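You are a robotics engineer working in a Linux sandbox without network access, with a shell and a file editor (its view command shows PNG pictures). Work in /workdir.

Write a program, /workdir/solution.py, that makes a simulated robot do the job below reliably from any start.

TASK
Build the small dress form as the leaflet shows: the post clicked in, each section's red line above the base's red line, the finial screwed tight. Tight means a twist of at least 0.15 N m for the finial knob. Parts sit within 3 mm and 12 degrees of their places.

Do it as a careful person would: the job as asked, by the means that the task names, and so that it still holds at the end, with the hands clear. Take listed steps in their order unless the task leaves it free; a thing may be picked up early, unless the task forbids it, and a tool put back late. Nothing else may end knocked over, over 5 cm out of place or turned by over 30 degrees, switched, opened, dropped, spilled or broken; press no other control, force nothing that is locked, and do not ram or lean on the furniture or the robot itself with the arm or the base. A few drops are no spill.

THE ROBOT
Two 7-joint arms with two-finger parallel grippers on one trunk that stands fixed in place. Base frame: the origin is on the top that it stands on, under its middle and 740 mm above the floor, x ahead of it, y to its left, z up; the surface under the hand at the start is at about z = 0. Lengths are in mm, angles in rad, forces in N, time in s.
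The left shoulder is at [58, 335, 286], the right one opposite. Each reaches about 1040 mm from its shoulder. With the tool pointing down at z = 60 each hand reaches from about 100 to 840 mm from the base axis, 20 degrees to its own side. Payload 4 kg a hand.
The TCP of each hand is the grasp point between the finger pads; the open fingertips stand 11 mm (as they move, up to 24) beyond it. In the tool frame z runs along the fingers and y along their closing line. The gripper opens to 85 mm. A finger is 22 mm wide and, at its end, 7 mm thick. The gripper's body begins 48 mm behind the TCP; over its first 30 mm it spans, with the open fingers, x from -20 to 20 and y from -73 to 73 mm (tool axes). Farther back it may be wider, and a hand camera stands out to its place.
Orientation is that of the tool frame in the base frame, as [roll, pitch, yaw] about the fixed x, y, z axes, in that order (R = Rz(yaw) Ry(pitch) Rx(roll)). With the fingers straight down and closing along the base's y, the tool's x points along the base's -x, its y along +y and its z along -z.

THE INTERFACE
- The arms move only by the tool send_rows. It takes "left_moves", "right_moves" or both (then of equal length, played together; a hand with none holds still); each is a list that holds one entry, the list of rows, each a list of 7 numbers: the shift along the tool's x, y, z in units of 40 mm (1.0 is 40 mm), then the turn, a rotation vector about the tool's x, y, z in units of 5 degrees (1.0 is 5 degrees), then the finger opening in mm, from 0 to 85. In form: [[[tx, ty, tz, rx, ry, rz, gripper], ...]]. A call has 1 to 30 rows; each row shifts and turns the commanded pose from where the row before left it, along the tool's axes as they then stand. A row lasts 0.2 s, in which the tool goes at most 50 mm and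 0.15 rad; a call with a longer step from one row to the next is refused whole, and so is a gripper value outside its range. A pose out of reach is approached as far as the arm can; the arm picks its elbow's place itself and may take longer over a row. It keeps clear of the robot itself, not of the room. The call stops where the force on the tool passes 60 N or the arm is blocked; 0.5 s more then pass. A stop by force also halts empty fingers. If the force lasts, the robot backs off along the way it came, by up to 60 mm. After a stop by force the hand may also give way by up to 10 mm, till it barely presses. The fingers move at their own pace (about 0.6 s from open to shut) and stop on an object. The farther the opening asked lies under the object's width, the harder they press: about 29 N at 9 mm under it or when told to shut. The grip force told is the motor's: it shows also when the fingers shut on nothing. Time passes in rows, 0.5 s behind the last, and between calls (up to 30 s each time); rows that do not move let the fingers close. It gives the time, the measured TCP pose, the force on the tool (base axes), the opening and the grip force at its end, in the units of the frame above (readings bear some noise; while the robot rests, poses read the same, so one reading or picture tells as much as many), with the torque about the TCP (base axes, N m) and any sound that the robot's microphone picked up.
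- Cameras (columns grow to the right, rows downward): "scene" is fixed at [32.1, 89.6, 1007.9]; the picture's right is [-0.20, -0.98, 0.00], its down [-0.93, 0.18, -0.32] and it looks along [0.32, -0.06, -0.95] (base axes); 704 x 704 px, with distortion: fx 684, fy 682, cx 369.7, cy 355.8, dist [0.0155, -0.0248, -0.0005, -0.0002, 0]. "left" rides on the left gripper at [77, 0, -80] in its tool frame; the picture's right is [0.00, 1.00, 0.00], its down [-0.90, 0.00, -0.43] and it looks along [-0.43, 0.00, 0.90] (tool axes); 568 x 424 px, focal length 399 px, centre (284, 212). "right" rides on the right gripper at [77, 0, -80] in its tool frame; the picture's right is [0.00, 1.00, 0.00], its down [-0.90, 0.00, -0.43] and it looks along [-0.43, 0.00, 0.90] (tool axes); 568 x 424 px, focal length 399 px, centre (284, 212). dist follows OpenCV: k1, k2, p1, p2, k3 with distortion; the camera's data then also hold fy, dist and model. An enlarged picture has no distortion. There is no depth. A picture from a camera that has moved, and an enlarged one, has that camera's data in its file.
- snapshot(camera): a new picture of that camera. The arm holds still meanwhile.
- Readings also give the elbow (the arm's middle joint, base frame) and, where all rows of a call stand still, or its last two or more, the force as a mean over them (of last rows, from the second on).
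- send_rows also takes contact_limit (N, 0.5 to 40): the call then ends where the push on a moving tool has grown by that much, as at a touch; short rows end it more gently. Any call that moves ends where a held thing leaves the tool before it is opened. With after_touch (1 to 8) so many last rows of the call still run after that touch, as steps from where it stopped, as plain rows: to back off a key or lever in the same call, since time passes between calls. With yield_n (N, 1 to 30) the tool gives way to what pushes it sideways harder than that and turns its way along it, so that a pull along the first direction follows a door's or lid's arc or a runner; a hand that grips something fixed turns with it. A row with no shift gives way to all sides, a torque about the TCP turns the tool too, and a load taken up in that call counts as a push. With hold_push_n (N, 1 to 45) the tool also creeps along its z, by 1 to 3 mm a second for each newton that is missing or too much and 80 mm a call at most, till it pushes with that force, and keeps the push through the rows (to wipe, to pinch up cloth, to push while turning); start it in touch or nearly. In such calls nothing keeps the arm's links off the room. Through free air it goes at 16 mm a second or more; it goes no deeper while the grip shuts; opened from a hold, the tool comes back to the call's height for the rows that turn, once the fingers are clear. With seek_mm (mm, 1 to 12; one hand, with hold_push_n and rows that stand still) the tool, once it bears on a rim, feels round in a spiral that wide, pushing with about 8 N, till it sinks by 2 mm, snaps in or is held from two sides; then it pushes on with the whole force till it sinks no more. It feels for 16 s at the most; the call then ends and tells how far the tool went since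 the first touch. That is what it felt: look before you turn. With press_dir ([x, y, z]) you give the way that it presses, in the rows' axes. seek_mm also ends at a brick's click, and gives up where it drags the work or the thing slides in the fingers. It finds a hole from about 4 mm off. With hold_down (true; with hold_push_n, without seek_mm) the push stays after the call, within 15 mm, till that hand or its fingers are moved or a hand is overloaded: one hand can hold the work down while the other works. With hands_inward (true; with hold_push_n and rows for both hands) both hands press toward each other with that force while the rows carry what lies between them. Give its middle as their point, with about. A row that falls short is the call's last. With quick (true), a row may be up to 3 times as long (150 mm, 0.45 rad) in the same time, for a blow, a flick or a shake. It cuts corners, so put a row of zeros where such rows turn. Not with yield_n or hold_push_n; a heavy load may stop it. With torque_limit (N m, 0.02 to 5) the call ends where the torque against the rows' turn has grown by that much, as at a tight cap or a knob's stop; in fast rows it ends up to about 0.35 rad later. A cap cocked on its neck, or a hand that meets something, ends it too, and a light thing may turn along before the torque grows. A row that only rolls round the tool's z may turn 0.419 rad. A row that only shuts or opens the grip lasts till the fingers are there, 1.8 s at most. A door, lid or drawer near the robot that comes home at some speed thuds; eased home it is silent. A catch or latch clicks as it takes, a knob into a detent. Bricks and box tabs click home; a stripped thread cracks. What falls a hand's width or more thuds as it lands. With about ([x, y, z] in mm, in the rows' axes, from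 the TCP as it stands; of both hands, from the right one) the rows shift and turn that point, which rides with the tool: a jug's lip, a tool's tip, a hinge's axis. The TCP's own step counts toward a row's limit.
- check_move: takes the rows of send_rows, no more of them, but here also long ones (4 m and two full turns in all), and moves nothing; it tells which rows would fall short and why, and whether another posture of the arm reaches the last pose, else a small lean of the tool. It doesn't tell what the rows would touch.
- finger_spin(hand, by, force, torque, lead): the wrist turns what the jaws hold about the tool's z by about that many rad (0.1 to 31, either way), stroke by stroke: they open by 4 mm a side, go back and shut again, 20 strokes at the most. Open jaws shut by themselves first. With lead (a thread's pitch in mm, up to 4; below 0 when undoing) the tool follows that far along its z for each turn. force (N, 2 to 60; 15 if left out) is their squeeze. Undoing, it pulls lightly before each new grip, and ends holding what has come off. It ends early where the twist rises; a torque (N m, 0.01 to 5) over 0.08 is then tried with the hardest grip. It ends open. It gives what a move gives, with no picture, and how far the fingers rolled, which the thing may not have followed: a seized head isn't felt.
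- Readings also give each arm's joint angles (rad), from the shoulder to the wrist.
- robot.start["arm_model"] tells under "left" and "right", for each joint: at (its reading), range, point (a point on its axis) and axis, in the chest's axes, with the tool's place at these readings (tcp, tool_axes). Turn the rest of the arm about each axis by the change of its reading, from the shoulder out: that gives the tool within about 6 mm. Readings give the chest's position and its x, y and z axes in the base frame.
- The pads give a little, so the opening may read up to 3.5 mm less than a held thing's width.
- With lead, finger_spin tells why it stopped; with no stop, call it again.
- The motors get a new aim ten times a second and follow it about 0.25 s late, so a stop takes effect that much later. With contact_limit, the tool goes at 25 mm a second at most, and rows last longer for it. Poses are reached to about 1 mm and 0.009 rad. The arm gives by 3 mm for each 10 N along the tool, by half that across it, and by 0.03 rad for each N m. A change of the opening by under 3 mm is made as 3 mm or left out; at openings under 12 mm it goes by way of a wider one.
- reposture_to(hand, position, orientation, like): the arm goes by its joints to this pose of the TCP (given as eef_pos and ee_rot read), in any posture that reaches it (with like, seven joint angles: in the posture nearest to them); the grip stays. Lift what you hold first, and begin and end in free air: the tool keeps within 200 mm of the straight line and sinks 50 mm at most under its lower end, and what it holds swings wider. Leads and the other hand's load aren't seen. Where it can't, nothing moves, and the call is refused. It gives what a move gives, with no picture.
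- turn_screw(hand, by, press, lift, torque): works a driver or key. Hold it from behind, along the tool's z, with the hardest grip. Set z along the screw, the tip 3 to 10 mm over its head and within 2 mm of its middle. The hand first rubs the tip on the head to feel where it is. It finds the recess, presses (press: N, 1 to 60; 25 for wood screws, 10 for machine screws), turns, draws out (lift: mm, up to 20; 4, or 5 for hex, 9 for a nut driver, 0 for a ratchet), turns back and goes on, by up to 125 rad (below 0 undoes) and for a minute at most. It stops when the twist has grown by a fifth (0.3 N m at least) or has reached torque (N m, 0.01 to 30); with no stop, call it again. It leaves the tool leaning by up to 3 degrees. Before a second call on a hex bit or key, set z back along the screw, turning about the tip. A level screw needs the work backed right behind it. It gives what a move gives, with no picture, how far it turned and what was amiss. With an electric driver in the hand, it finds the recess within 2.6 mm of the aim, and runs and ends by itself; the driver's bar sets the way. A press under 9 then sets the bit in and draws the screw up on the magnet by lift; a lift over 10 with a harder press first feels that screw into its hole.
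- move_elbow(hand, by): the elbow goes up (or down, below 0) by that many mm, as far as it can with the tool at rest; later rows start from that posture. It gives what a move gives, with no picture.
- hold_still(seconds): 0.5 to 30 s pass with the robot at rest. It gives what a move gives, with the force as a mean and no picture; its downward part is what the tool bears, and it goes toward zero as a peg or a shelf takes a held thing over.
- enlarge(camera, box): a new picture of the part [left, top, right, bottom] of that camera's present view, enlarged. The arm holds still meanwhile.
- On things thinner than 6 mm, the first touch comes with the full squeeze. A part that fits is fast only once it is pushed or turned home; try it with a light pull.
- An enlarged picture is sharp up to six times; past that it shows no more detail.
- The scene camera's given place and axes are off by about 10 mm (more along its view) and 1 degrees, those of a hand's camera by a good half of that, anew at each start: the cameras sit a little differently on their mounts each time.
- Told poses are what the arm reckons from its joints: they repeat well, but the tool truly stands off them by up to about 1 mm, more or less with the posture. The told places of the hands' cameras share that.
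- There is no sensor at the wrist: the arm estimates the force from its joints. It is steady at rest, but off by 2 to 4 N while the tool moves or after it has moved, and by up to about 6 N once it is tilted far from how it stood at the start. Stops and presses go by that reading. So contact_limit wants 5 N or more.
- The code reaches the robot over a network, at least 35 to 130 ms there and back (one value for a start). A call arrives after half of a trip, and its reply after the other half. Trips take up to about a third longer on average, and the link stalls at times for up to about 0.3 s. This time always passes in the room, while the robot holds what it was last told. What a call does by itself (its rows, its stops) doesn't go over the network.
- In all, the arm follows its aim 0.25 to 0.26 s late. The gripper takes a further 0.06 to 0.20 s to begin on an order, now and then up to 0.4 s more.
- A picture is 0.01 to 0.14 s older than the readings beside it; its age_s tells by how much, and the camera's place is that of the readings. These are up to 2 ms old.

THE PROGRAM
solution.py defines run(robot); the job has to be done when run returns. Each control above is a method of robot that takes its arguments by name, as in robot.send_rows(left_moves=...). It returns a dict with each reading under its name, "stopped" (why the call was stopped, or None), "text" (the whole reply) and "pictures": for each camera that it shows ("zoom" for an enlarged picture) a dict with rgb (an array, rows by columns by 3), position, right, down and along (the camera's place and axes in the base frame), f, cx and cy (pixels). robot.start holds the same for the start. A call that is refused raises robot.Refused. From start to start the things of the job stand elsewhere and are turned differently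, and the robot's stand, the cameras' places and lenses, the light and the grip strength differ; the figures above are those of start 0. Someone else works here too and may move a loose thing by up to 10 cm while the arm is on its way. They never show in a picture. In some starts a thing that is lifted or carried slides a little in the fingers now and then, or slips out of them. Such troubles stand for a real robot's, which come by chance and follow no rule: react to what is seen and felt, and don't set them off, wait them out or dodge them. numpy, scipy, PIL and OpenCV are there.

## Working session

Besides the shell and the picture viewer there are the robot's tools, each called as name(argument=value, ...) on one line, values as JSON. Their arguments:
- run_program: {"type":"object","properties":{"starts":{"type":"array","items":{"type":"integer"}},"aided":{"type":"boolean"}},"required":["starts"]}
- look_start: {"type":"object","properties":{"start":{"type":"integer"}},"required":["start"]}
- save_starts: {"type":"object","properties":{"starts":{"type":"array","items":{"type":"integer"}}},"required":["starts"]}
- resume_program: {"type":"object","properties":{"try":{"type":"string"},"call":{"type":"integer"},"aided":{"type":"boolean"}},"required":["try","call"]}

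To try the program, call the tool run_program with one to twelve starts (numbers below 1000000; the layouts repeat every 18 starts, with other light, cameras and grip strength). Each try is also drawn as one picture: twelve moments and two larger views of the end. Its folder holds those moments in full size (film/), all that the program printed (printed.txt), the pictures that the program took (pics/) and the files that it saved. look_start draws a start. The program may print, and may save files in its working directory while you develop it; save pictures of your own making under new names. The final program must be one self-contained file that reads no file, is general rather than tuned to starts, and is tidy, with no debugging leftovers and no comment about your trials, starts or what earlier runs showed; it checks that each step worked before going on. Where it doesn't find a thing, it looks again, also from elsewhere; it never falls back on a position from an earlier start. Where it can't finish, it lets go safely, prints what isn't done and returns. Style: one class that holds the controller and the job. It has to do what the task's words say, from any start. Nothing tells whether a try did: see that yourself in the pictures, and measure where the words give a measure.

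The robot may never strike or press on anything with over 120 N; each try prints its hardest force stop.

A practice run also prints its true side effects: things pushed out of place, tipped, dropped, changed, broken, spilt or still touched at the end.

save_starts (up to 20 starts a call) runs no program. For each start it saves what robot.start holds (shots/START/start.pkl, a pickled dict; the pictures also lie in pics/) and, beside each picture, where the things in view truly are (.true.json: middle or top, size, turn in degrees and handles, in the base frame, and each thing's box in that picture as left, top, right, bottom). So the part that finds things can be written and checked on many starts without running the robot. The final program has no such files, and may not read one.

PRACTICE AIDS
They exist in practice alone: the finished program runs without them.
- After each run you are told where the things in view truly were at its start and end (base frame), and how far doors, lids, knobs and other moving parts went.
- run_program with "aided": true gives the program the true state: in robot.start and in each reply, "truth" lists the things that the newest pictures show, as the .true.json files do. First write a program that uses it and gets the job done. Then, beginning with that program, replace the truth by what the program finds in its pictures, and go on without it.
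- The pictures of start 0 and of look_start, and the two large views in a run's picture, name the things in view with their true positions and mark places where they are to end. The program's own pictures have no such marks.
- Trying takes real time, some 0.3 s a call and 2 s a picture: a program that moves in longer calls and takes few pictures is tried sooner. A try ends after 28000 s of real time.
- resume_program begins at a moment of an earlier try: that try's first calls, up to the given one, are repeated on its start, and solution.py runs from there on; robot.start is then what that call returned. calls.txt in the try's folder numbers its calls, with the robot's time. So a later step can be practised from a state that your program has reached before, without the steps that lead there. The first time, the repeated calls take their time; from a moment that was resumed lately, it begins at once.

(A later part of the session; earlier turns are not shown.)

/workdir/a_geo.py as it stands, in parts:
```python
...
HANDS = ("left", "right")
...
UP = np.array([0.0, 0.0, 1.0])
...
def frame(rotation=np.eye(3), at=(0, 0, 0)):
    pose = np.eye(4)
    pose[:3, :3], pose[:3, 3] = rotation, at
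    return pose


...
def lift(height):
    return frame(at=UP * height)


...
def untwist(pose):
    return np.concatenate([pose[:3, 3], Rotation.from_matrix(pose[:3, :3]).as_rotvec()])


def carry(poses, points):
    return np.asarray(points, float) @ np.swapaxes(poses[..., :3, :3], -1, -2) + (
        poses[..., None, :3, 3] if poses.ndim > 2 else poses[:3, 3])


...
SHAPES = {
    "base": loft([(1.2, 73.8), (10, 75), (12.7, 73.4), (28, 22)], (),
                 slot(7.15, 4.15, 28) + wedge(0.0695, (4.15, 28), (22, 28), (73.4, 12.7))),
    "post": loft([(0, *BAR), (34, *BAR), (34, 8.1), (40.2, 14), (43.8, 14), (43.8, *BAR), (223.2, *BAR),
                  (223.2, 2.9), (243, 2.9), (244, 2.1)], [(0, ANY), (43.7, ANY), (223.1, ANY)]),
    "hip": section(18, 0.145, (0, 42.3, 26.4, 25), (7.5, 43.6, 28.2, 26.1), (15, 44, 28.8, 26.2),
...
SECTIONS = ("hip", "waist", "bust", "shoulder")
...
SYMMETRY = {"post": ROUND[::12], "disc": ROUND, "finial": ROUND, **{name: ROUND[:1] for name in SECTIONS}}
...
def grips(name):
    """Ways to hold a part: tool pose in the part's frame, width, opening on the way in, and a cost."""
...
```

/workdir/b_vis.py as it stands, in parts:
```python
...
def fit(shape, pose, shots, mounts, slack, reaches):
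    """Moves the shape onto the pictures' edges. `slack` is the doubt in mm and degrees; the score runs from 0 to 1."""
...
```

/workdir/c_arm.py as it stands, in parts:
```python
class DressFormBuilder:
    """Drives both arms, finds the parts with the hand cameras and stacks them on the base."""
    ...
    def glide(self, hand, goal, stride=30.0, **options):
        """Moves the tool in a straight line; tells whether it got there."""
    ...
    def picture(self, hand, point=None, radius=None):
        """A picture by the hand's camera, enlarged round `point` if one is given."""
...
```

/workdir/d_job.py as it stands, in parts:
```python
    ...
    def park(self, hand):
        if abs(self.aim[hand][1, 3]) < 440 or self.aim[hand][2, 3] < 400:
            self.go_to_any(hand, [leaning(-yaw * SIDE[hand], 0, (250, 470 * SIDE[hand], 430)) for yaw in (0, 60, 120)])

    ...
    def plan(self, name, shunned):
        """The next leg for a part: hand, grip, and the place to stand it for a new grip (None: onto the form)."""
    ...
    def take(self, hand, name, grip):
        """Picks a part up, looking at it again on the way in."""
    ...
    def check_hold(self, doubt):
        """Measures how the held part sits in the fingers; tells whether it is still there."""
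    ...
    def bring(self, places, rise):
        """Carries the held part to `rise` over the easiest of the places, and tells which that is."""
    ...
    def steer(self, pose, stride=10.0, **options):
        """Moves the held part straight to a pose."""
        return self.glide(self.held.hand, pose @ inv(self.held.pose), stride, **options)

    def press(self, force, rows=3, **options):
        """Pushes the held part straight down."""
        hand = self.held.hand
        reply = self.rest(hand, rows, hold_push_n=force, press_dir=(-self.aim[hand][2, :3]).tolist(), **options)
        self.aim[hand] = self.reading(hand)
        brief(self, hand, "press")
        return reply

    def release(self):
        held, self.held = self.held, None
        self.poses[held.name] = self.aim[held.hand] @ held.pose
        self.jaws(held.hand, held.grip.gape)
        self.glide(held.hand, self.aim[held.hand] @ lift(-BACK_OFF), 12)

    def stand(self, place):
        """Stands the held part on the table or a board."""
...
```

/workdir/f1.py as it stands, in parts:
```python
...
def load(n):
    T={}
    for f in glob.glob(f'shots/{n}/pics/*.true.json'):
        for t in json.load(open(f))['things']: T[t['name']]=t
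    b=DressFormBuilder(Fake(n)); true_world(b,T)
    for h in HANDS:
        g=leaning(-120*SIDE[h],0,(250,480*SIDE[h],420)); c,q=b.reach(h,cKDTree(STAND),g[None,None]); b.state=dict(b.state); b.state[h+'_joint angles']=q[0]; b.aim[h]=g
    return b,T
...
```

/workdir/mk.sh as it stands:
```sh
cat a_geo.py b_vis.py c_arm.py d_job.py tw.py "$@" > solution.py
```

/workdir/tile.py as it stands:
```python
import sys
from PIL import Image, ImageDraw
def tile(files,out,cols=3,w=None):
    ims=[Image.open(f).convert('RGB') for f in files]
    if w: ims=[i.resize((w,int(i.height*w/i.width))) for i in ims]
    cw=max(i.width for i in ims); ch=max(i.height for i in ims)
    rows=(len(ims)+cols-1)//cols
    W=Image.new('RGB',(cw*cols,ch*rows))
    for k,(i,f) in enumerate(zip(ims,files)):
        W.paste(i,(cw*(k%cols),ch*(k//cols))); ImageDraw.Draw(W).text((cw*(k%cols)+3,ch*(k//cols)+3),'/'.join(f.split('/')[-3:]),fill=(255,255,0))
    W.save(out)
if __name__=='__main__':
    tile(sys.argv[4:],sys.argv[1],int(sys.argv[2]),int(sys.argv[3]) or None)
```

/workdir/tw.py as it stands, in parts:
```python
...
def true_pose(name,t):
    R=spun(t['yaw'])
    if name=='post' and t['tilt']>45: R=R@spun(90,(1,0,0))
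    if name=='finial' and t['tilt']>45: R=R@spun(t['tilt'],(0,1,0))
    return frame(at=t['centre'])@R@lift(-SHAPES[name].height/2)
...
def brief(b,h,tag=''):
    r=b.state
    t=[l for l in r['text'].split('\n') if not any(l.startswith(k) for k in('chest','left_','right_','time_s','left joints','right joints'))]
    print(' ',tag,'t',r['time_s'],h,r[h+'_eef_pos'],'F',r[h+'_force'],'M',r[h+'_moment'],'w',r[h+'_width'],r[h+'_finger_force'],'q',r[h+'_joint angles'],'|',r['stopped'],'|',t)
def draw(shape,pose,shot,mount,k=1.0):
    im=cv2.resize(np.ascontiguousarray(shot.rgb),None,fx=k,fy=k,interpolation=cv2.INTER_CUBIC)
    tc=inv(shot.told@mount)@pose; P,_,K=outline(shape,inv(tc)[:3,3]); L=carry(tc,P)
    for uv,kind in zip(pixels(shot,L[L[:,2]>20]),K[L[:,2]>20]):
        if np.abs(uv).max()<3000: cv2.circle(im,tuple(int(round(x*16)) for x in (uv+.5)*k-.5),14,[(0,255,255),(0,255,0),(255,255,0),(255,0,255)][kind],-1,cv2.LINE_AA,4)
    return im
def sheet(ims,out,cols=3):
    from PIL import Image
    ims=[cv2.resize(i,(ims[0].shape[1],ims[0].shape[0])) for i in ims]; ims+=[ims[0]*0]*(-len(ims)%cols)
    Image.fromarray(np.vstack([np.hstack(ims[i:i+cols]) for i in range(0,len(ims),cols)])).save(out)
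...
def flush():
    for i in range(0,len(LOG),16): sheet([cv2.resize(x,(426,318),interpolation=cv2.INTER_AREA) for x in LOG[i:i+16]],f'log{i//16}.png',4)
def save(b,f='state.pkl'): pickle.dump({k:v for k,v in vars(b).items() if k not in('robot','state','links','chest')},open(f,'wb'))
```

View /workdir/runs/009_start0/log0.png

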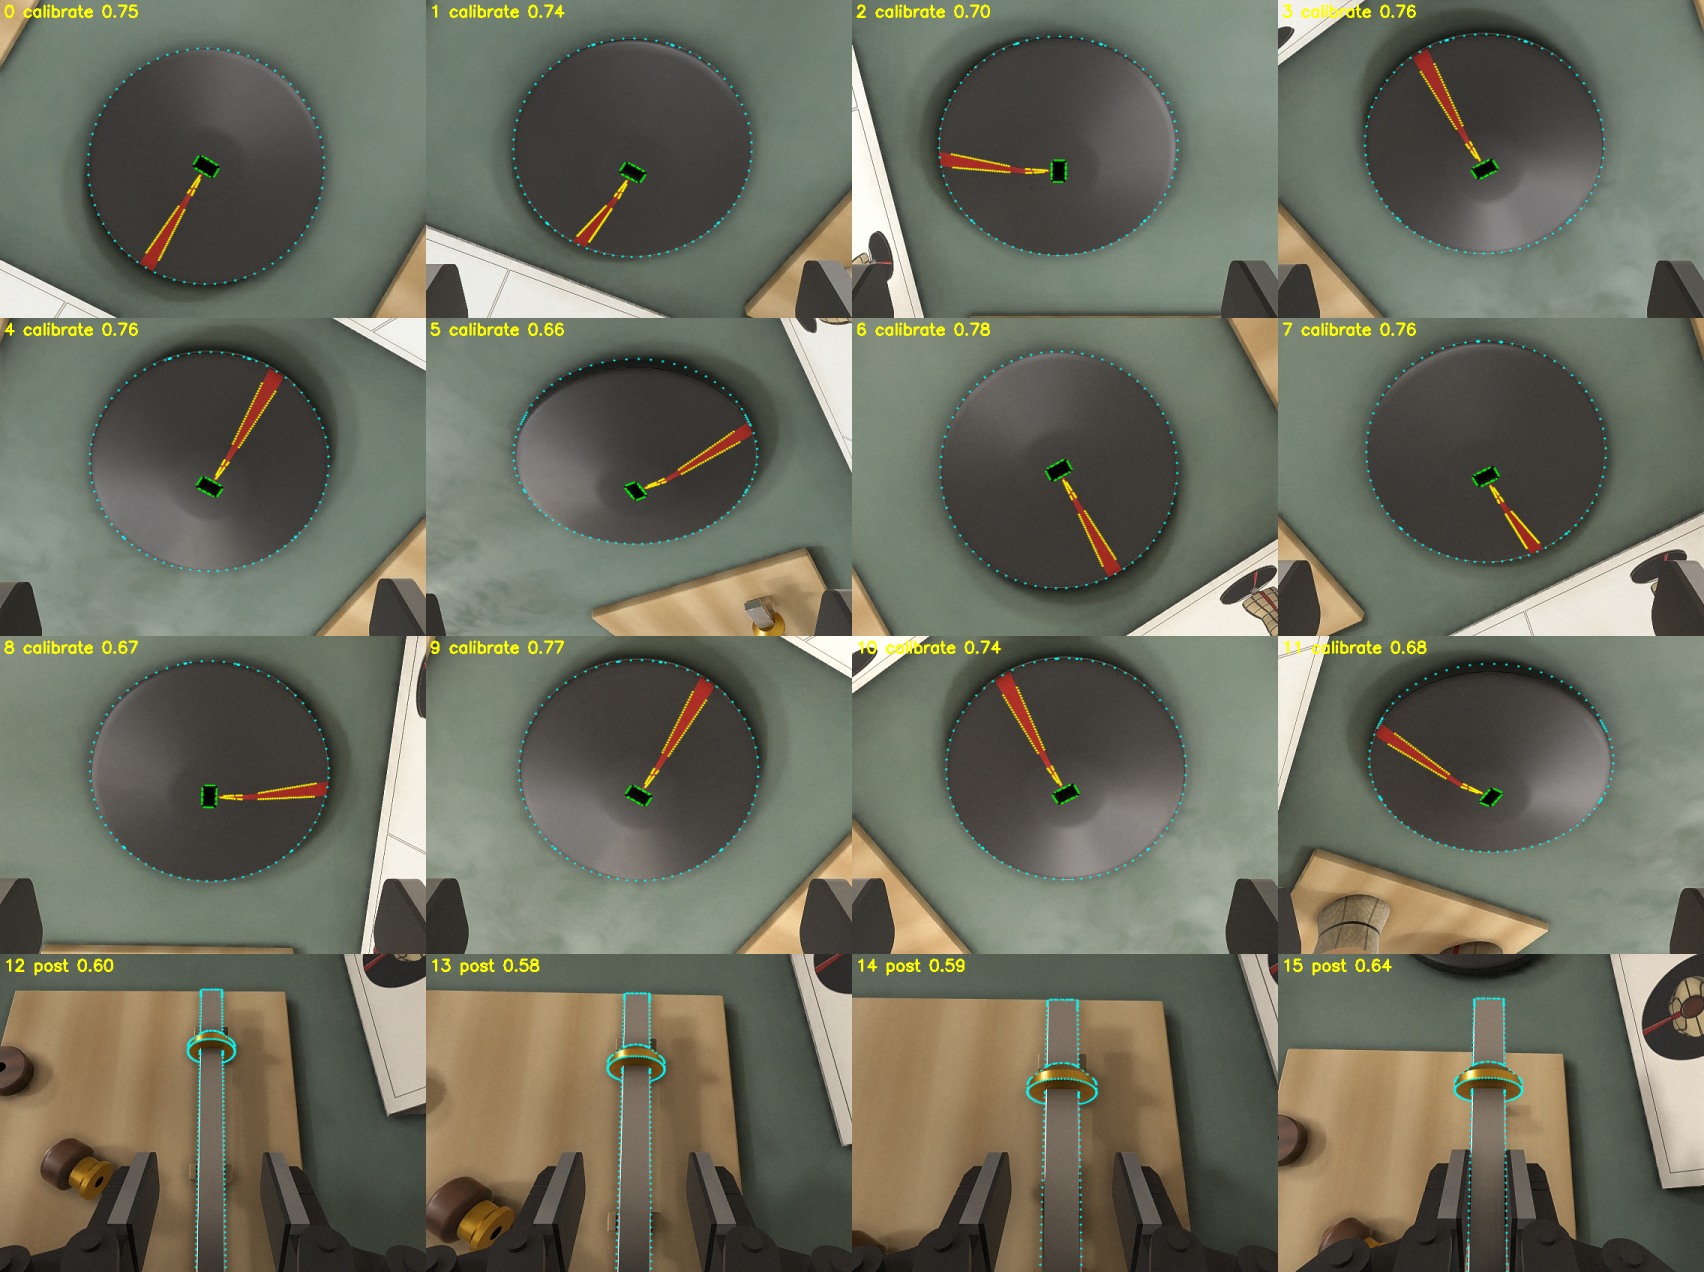

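View /workdir/runs/009_start0/log1.png

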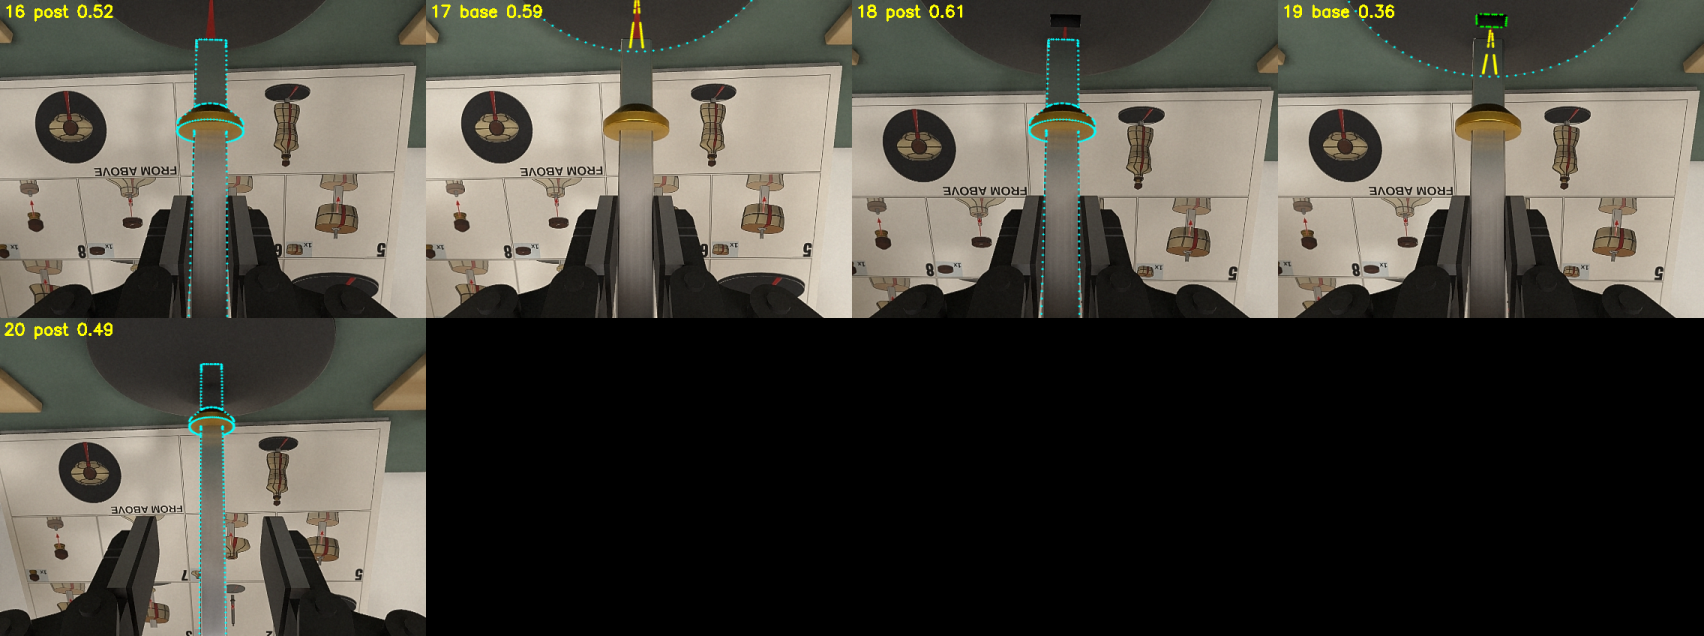

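```bash
cd /workdir && ls runs/009_start0/film; cat runs/009_start0/pics/054_right.json; python3 tile.py v/a.png 3 568 runs/009_start0/pics/{054,057,059,064}_right.png runs/009_start0/pics/{078,082}_zoom.png
```

```text
00_0s.png
01_13s.png
02_18s.png
03_31s.png
04_45s.png
05_58s.png
06_65s.png
07_78s.png
08_89s.png
09_101s.png
10_113s.png
11_126s.png
{"position": [407.2, -297.5, 197.4], "right": [0.9998, -0.0195, -0.0014], "down": [-0.0189, -0.9427, -0.3331], "along": [0.0052, 0.333, -0.9429], "f": 398.9, "cx": 284.0, "cy": 212.0, "age_s": 0.03}
```

View /workdir/v/a.png

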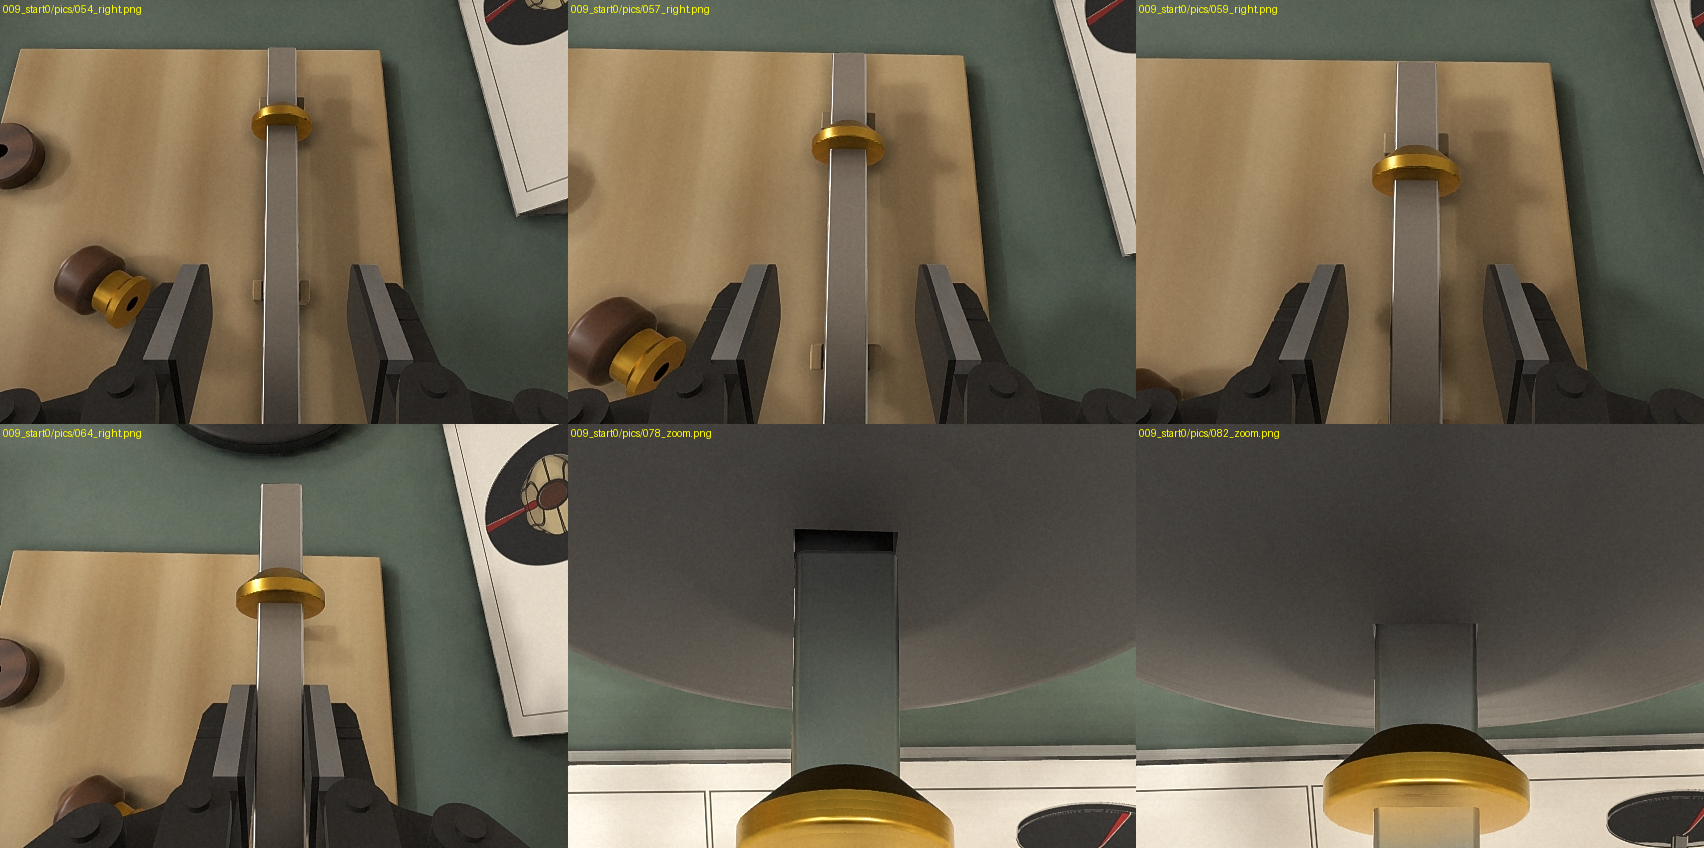

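View /workdir/runs/009_start0/film.png

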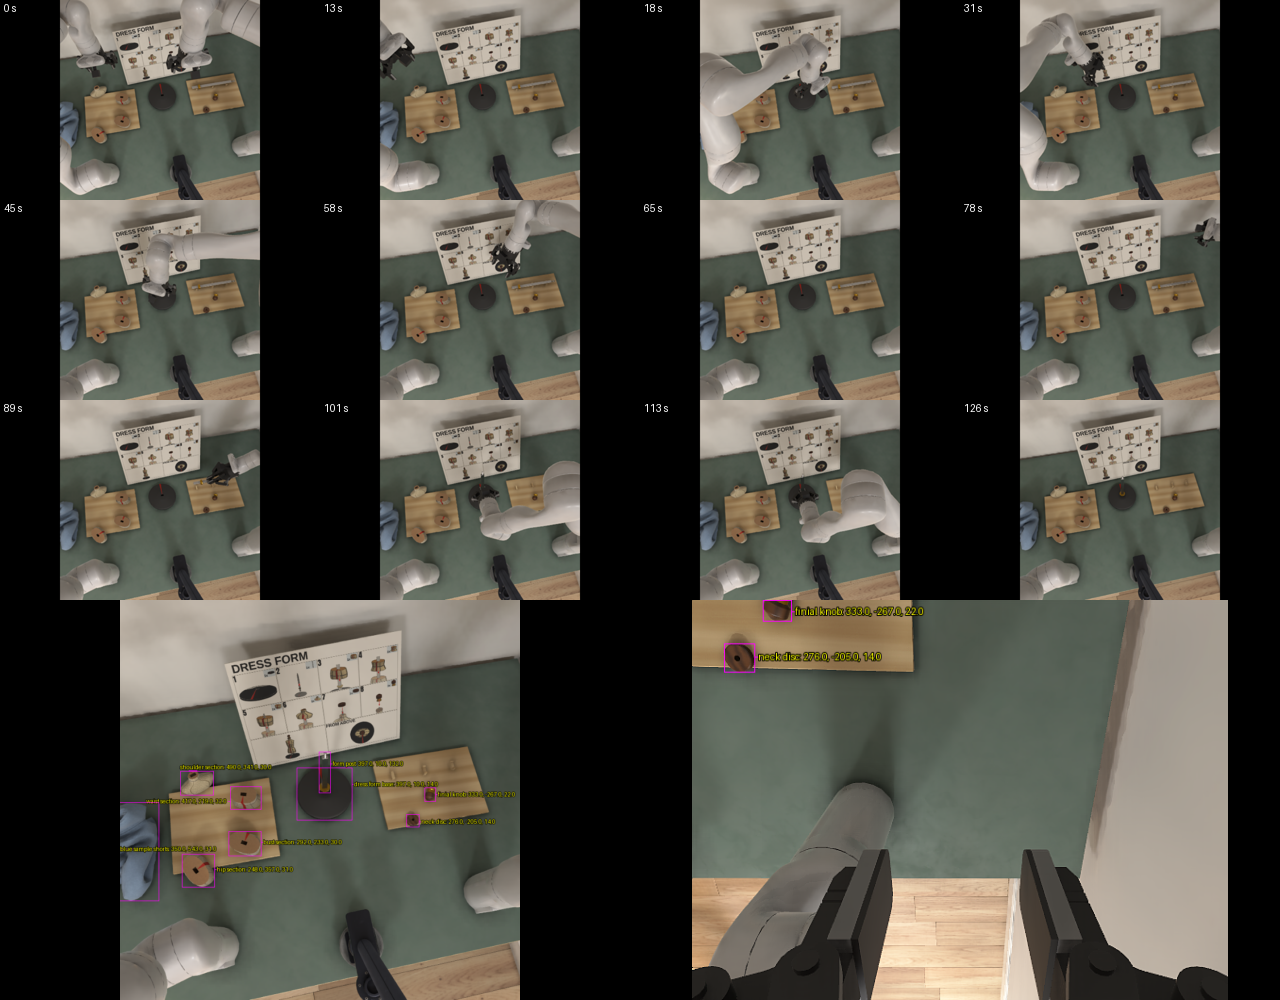

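```bash
cd /workdir && cat >> tw.py <<'E'
def load_shot(path,hand,width):
    import json
    from PIL import Image
    j=json.load(open(path+'.json')); axes=Rotation.from_matrix(np.column_stack([j['right'],j['down'],j['along']])).as_matrix()
    return SimpleNamespace(hand=hand,rgb=np.array(Image.open(path+'.png').convert('RGB')),told=frame(axes,j['position']),f=j['f'],cache={},centre=np.array([j['cx'],j['cy']])-.5,width=width)
E
cat > f2.py <<'E'
st=pickle.load(open('runs/009_start0/state.pkl','rb')); M=st['mounts']
S=[load_shot(f'runs/009_start0/pics/{n}_right','right',40.5) for n in('054','057','059')]
P=true_pose('post',{'centre':[407,-278,27],'yaw':-1,'tilt':90})
ims=[draw(SHAPES['post'],P,s,M['right'],3)[:900,500:1200] for s in S]
P2,sc=fit(SHAPES['post'],P,S,M,(3,3,3,1,1,1),(3,2,1.5,1,1)); print(carry(P2,UP*122),P2[:3,2],sc)
ims+=[draw(SHAPES['post'],P2,s,M['right'],3)[:900,500:1200] for s in S]
sheet(ims,'v/a.png',3)
E
cat > off.sh <<'E'
cat a_geo.py b_vis.py c_arm.py d_job.py tw.py "$1" > off_$$.py && shift && python3 off_$$.py "$@"; rm -f off_$$.py
E
sh off.sh f2.py
```

```text
[ 408.   -279.36   27.63] [-0.02 -1.    0.  ] 0.5128298254914259
```

View /workdir/v/a.png

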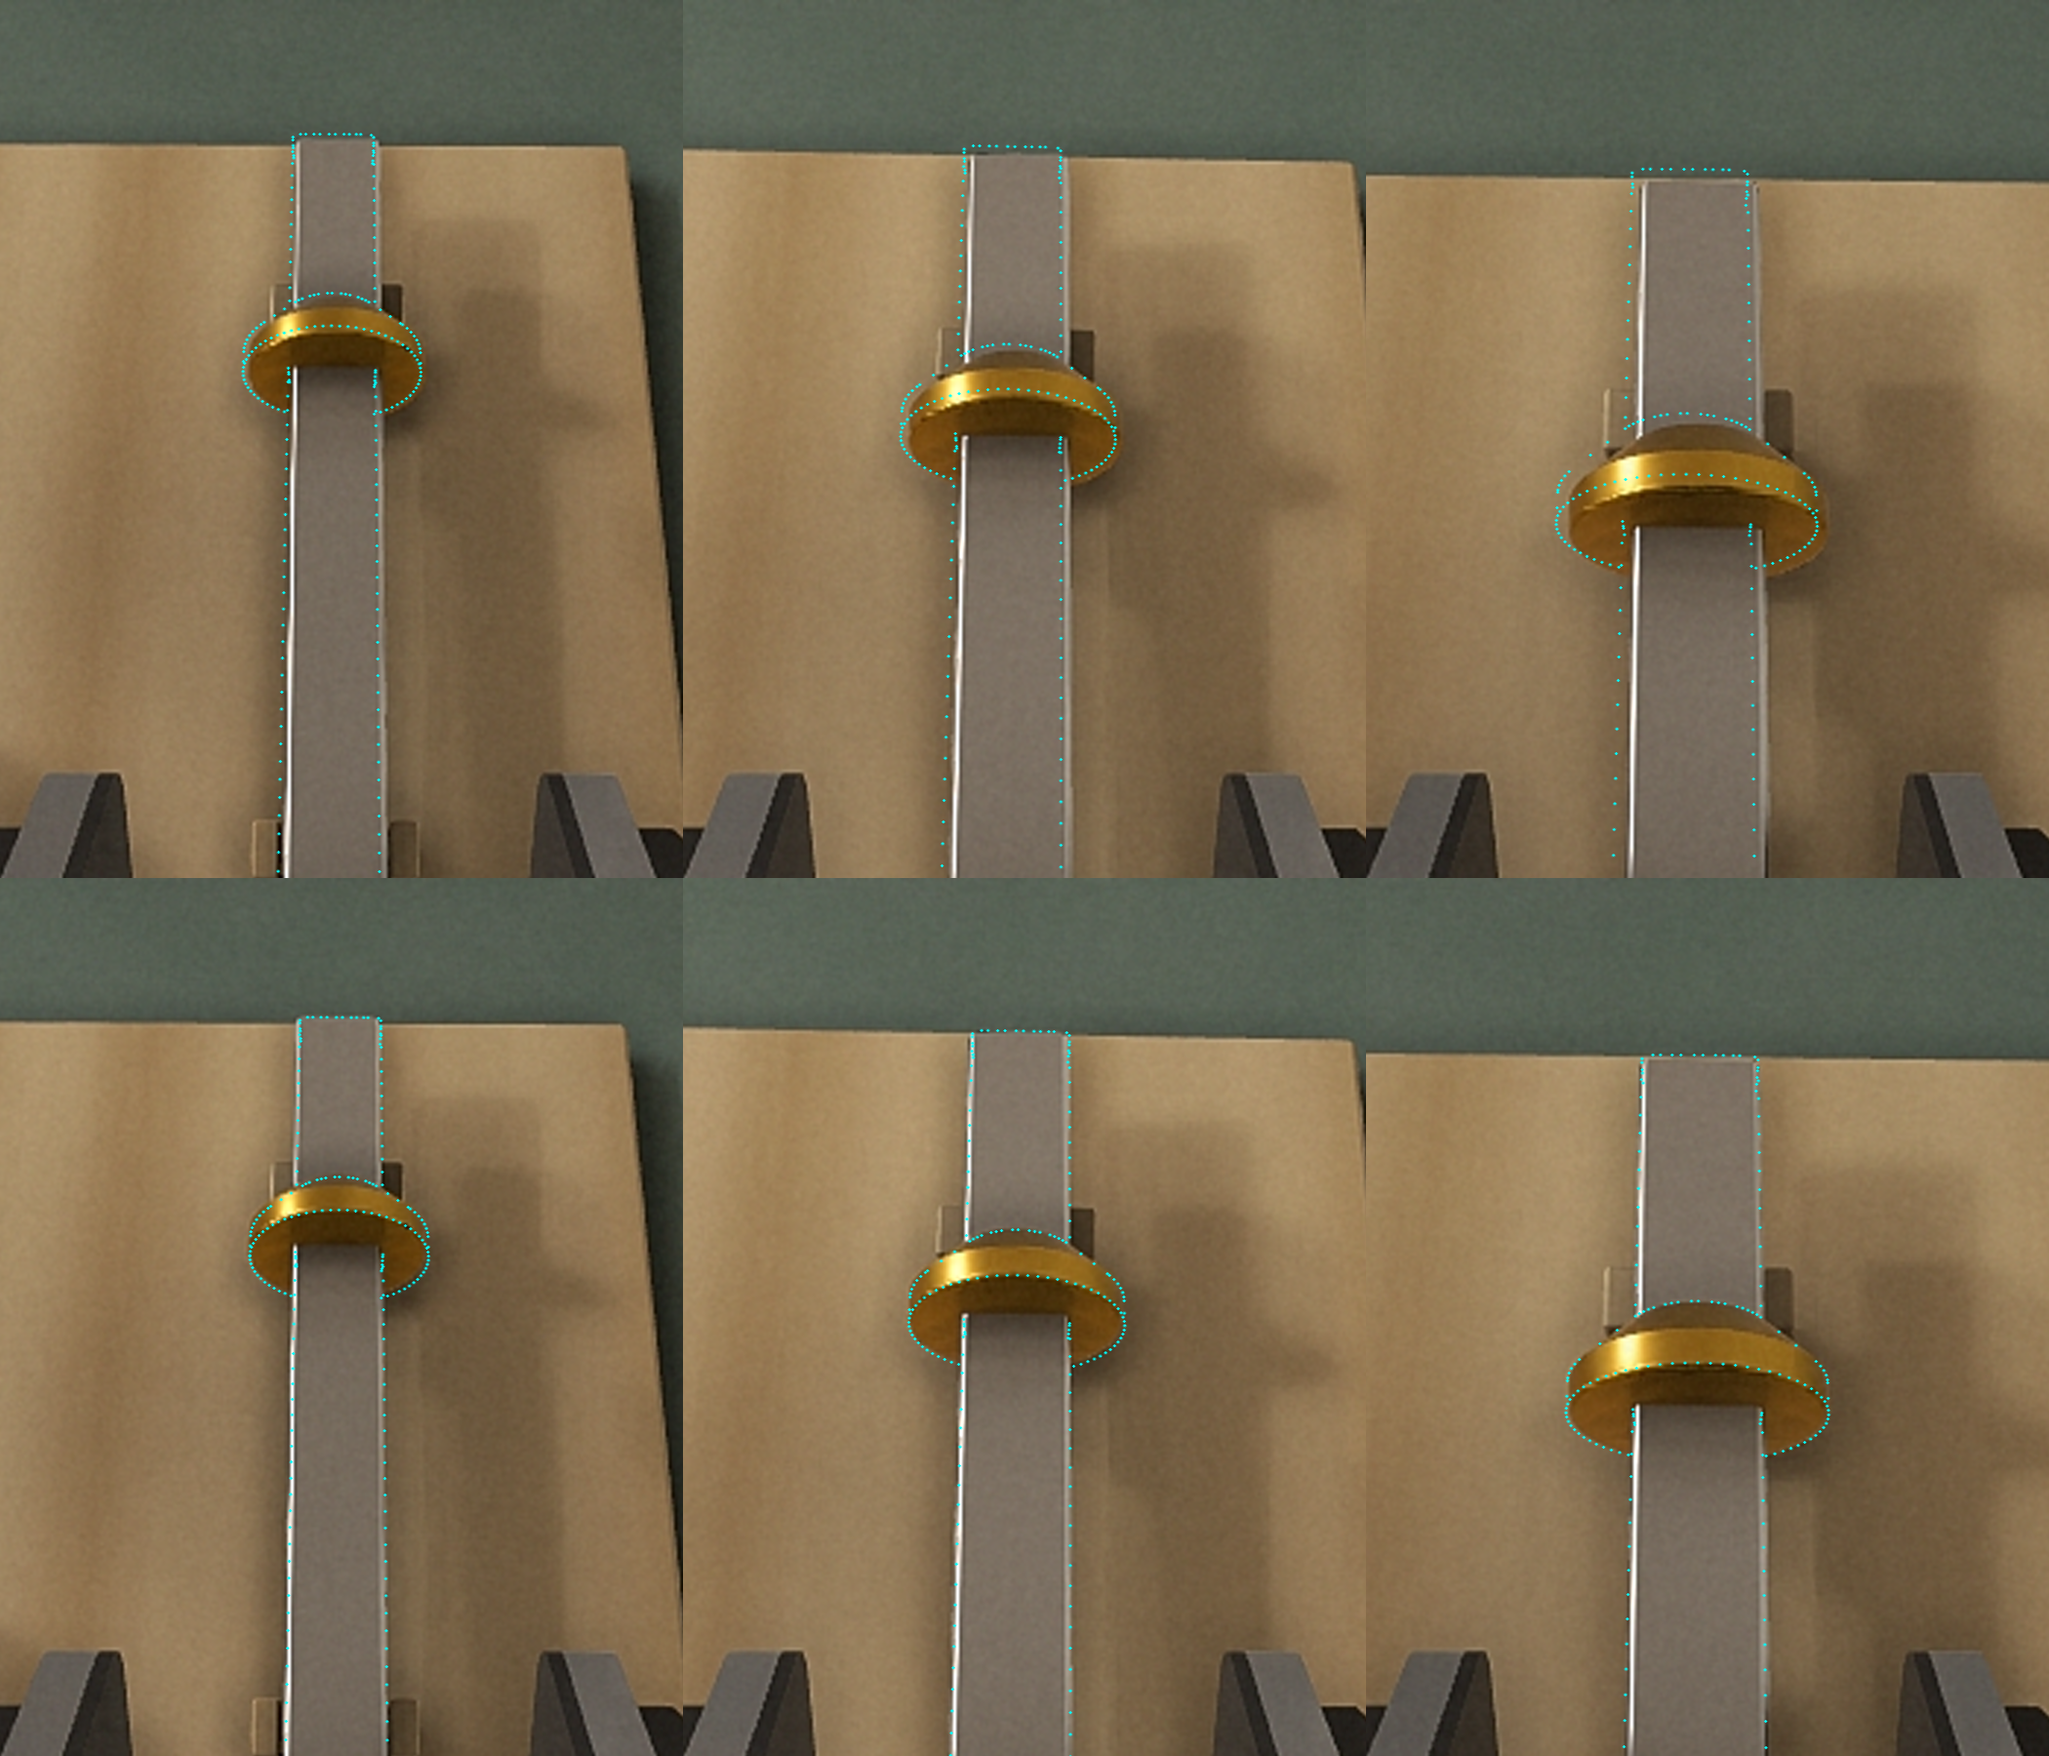

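```bash
cd /workdir && sed -i 's/^SOCKET_FLOOR = .*/SOCKET_FLOOR = 10.0/' a_geo.py && cat >> d_job.py <<'E'

    def find_post(self, hand):
        """Measures the post's tip from two places side by side."""
        start, shots = self.aim[hand], []
        for side in (-25, 25):
            self.glide(hand, start @ frame(at=(0, side, 0)), 15)
            shots.append(self.picture(hand, carry(self.poses["post"], UP * 215), 45))
        pose, score = fit(SHAPES["post"], self.poses["post"], shots, self.mounts, (2, 2, 1, 0.1, 0.1, 0.5), (3, 2, 1.5, 1, 1))
        for shot in shots:
            self.log("tip", SHAPES["post"], pose, shot, score)
        print("   post off", untwist(inv(self.poses["post"]) @ pose))
        return pose[:3, 3] - self.poses["post"][:3, 3]

    def thread(self, name):
        hand, entry = self.held.hand, self.entry(name)
        seat = self.bring(self.seat(name) @ SYMMETRY[name], entry + 25)
        self.check_hold(2)
        seat = frame(at=self.find_post(hand)) @ seat
        self.steer(lift(entry + 25) @ seat)
        self.steer(lift(entry + 3) @ seat, 5, contact_limit=8)
        self.picture(hand)
        brief(self, hand, "over")
        if name == "finial":
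            return self.screw(seat)
        for attempt in range(4):
            self.steer(lift(max(0, entry - 28)) @ seat, 1.5, contact_limit=6)
            brief(self, hand, "down")
            now = self.aim[hand] @ self.held.pose
            print("   height over seat", now[2, 3] - seat[2, 3], "entry", entry)
            if now[2, 3] - seat[2, 3] < max(0, entry - 28) + 3:
                break
            self.press(8, seek_mm=3)
            now = self.aim[hand] @ self.held.pose
            seat = frame(at=(now - seat)[:3, 3] * [1, 1, 0]) @ seat
            if now[2, 3] - seat[2, 3] < max(0, entry - 28) + 3:
                break
        if now[2, 3] - seat[2, 3] > 6:
            self.steer(lift(5) @ seat, 4, contact_limit=12)
            brief(self, hand, "slid")
        self.steer(lift(-4) @ seat, 1, contact_limit=7)
        brief(self, hand, "seated")
        print("   height over seat", (self.aim[hand] @ self.held.pose)[2, 3] - seat[2, 3])
        self.release()
        self.poses[name] = self.seat(name)
        self.picture(hand)

    def screw(self, seat):
        hand = self.held.hand
        self.steer(lift(-3) @ seat, 0.7, contact_limit=5)
        brief(self, hand, "touch")
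        print("   height over seat", (self.aim[hand] @ self.held.pose)[2, 3] - seat[2, 3])
        self.picture(hand, seat[:3, 3] + 10 * UP, 40)
E
cat > e4.py <<'E'
def run(robot):
    b=DressFormBuilder(SimpleNamespace(start={**pickle.load(open('/workdir/shots/0/start.pkl','rb')),**robot.start})); b.robot=robot
    st=pickle.load(open('/workdir/runs/009_start0/state.pkl','rb')); st.pop('aim'); vars(b).update(st)
    b.poses['base'][:2,3]=397.3,9.1
    b.poses['post']=b.seat('post')
    try:
        for name in (*SECTIONS,'disc','finial'):
            for k in range(3):
                h,i,place=b.plan(name,[])
                b.park(HANDS[h=='left'])
                print(b.take(h,name,grips(name)[i]))
                if place is None: b.thread(name); break
                b.stand(place)
        save(b)
    finally: flush()
E
sh mk.sh e4.py
```

```text
(no output)
```

resume_program(try="009_start0", call=70, aided=true)

```text
start 0: the program crashed; ended at 547 s after 229 calls; force stops 0; side effects: none; picture: runs/010_start0/film.png
truly, at the start (base frame, mm): dress form base middle [397.0, 10.0, 14.0], turned 89.0 degrees; hip section middle [248.0, 357.0, 31.0], turned 27.0 degrees; waist section middle [417.0, 219.0, 32.0], turned -106.0 degrees; bust section middle [292.0, 233.0, 30.0], turned 61.0 degrees; shoulder section middle [490.0, 341.0, 30.0], turned 113.0 degrees; neck disc middle [276.0, -205.0, 14.0], turned 70.0 degrees; form post middle [407.0, -278.0, 27.0], turned -1.0 degrees; finial knob middle [332.0, -269.0, 22.0], turned 151.0 degrees; torso parts board middle [363.0, 288.0, 5.0], turned -91.0 degrees; dress form leaflet middle [608.0, -21.0, 133.0], turned -87.0 degrees; blue sample shorts middle [350.0, 543.0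, 31.0], its own corners (two of the hem, then the upper outer ends) [[308.0, 503.0, 1.0], [435.0, 531.0, 2.0], [400.0, 580.0, 2.0], [264.0, 590.0, 1.0]], the middle of its top edge [353.0, 651.0, 4.0], 23% lying open; post parts board middle [362.0, -277.0, 14.0], turned -91.0 degrees
truly, at the end (base frame, mm): dress form base middle [397.0, 10.0, 14.0], turned 89.0 degrees; hip section middle [396.0, 10.0, 77.0], turned 91.0 degrees; waist section middle [397.0, 10.0, 122.0], turned 88.0 degrees; bust section middle [400.0, 9.0, 165.0], turned 89.0 degrees; shoulder section middle [397.0, 9.0, 210.0], turned 90.0 degrees; neck disc middle [398.0, 9.0, 239.0], turned 75.0 degrees; form post middle [397.0, 10.0, 132.0], turned 89.0 degrees; finial knob middle [438.0, -164.0, 25.0], turned -136.0 degrees; dress form leaflet middle [608.0, -21.0, 133.0], turned -87.0 degrees; torso parts board middle [363.0, 288.0, 5.0], turned -91.0 degrees; post parts board middle [362.0, -277.0, 14.0], turned -91.0 degrees
 -180.8, 36.9] F [-0.4, 1.2, 1.3] M [0.03, -0.09, 0.13] w 0.0 22.3 q [0.874, 1.141, -0.126, 0.887, -0.147, 1.388, -0.469] | None | []
  up t 443.5 left [349.7, -181.0, 97.3] F [0.9, 0.8, 0.1] M [-0.02, 0.08, 0.01] w 0.0 21.9 q [0.876, 1.068, -0.129, 0.845, -0.148, 1.497, -0.496] | None | []
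   fit 48 finial 0.07 [ 342.43 -183.92   76.73] tilt 15.3 yaw 142.5
   in hand moved [-0.32  0.52 -0.32 -0.15  0.02  0.  ]
False
   fit 49 finial 0.19 [ 346.32 -337.15   80.21] tilt 4.2 yaw -120.4
   in hand moved [-0.67 -0.65 -1.25  0.5  -0.39  0.  ]
  stood t 466.3 left [324.4, -281.5, 57.9] F [0.8, 0.1, 0.1] M [0.16, 0.09, -0.09] w 0.0 21.8 q [1.047, 1.485, 1.911, 0.038, -2.264, 1.906, -0.716] | None | []
plan finial 0.9 0.17 left y0 L0 0,36 None
   fit 50 finial 0.05 [ 318.47 -284.17   36.47] tilt 13.7 yaw 146.2
   fit 51 finial 0.05 [ 318.61 -283.92   36.5 ] tilt 13.9 yaw 146.2
   fit 52 finial 0.04 [ 318.65 -283.82   36.55] tilt 14.1 yaw 146.2
  at t 492.9 left [315.9, -279.8, 53.7] F [0.7, -0.5, -0.3] M [0.27, -0.04, -0.04] w 52.8 0.2 q [1.157, 0.923, -0.073, 1.286, 0.168, 0.698, -0.705] | None | []
  shut t 494.3 left [316.0, -279.7, 53.6] F [0.7, -0.6, -0.3] M [0.28, -0.03, -0.04] w 0.0 23.0 q [1.157, 0.923, -0.073, 1.286, 0.168, 0.698, -0.705] | None | []
  up t 495.8 left [315.7, -279.1, 114.2] F [-0.3, 2.3, -1.5] M [-0.18, -0.19, -0.25] w 0.0 23.1 q [1.152, 0.84, -0.086, 1.244, 0.155, 0.824, -0.689] | None | []
   fit 53 finial 0.03 [ 317.9  -282.97   96.29] tilt 14.2 yaw 146.0
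   in hand moved [ 0.11  0.    0.06  0.04  0.02 -0.  ]
False
   fit 54 finial 0.22 [396.63   8.44 295.91] tilt 0.3 yaw 14.1
   in hand moved [-0.84 -0.08 -0.51 -0.03 -0.23  0.  ]
   fit 55 tip 0.09 [398.23   9.85 131.75] tilt 0.0 yaw 88.9
   fit 56 tip 0.09 [398.23   9.85 131.75] tilt 0.0 yaw 88.9
   post off [ 0.77 -0.92 -0.25 -0.    0.    0.  ]
Traceback (most recent call last):
  File "solution.py", line 879, in run
    if place is None: b.thread(name); break
                      ~~~~~~~~^^^^^^
  File "solution.py", line 779, in thread
    seat = frame(at=self.find_post(hand)) @ seat
           ~~~~~~~~~~~~~~~~~~~~~~~~~~~~~~~^~~~~~
ValueError: matmul: Input operand 1 does not have enough dimensions (has 0, gufunc core with signature (n?,k),(k,m?)->(n?,m?) requires 1)
```

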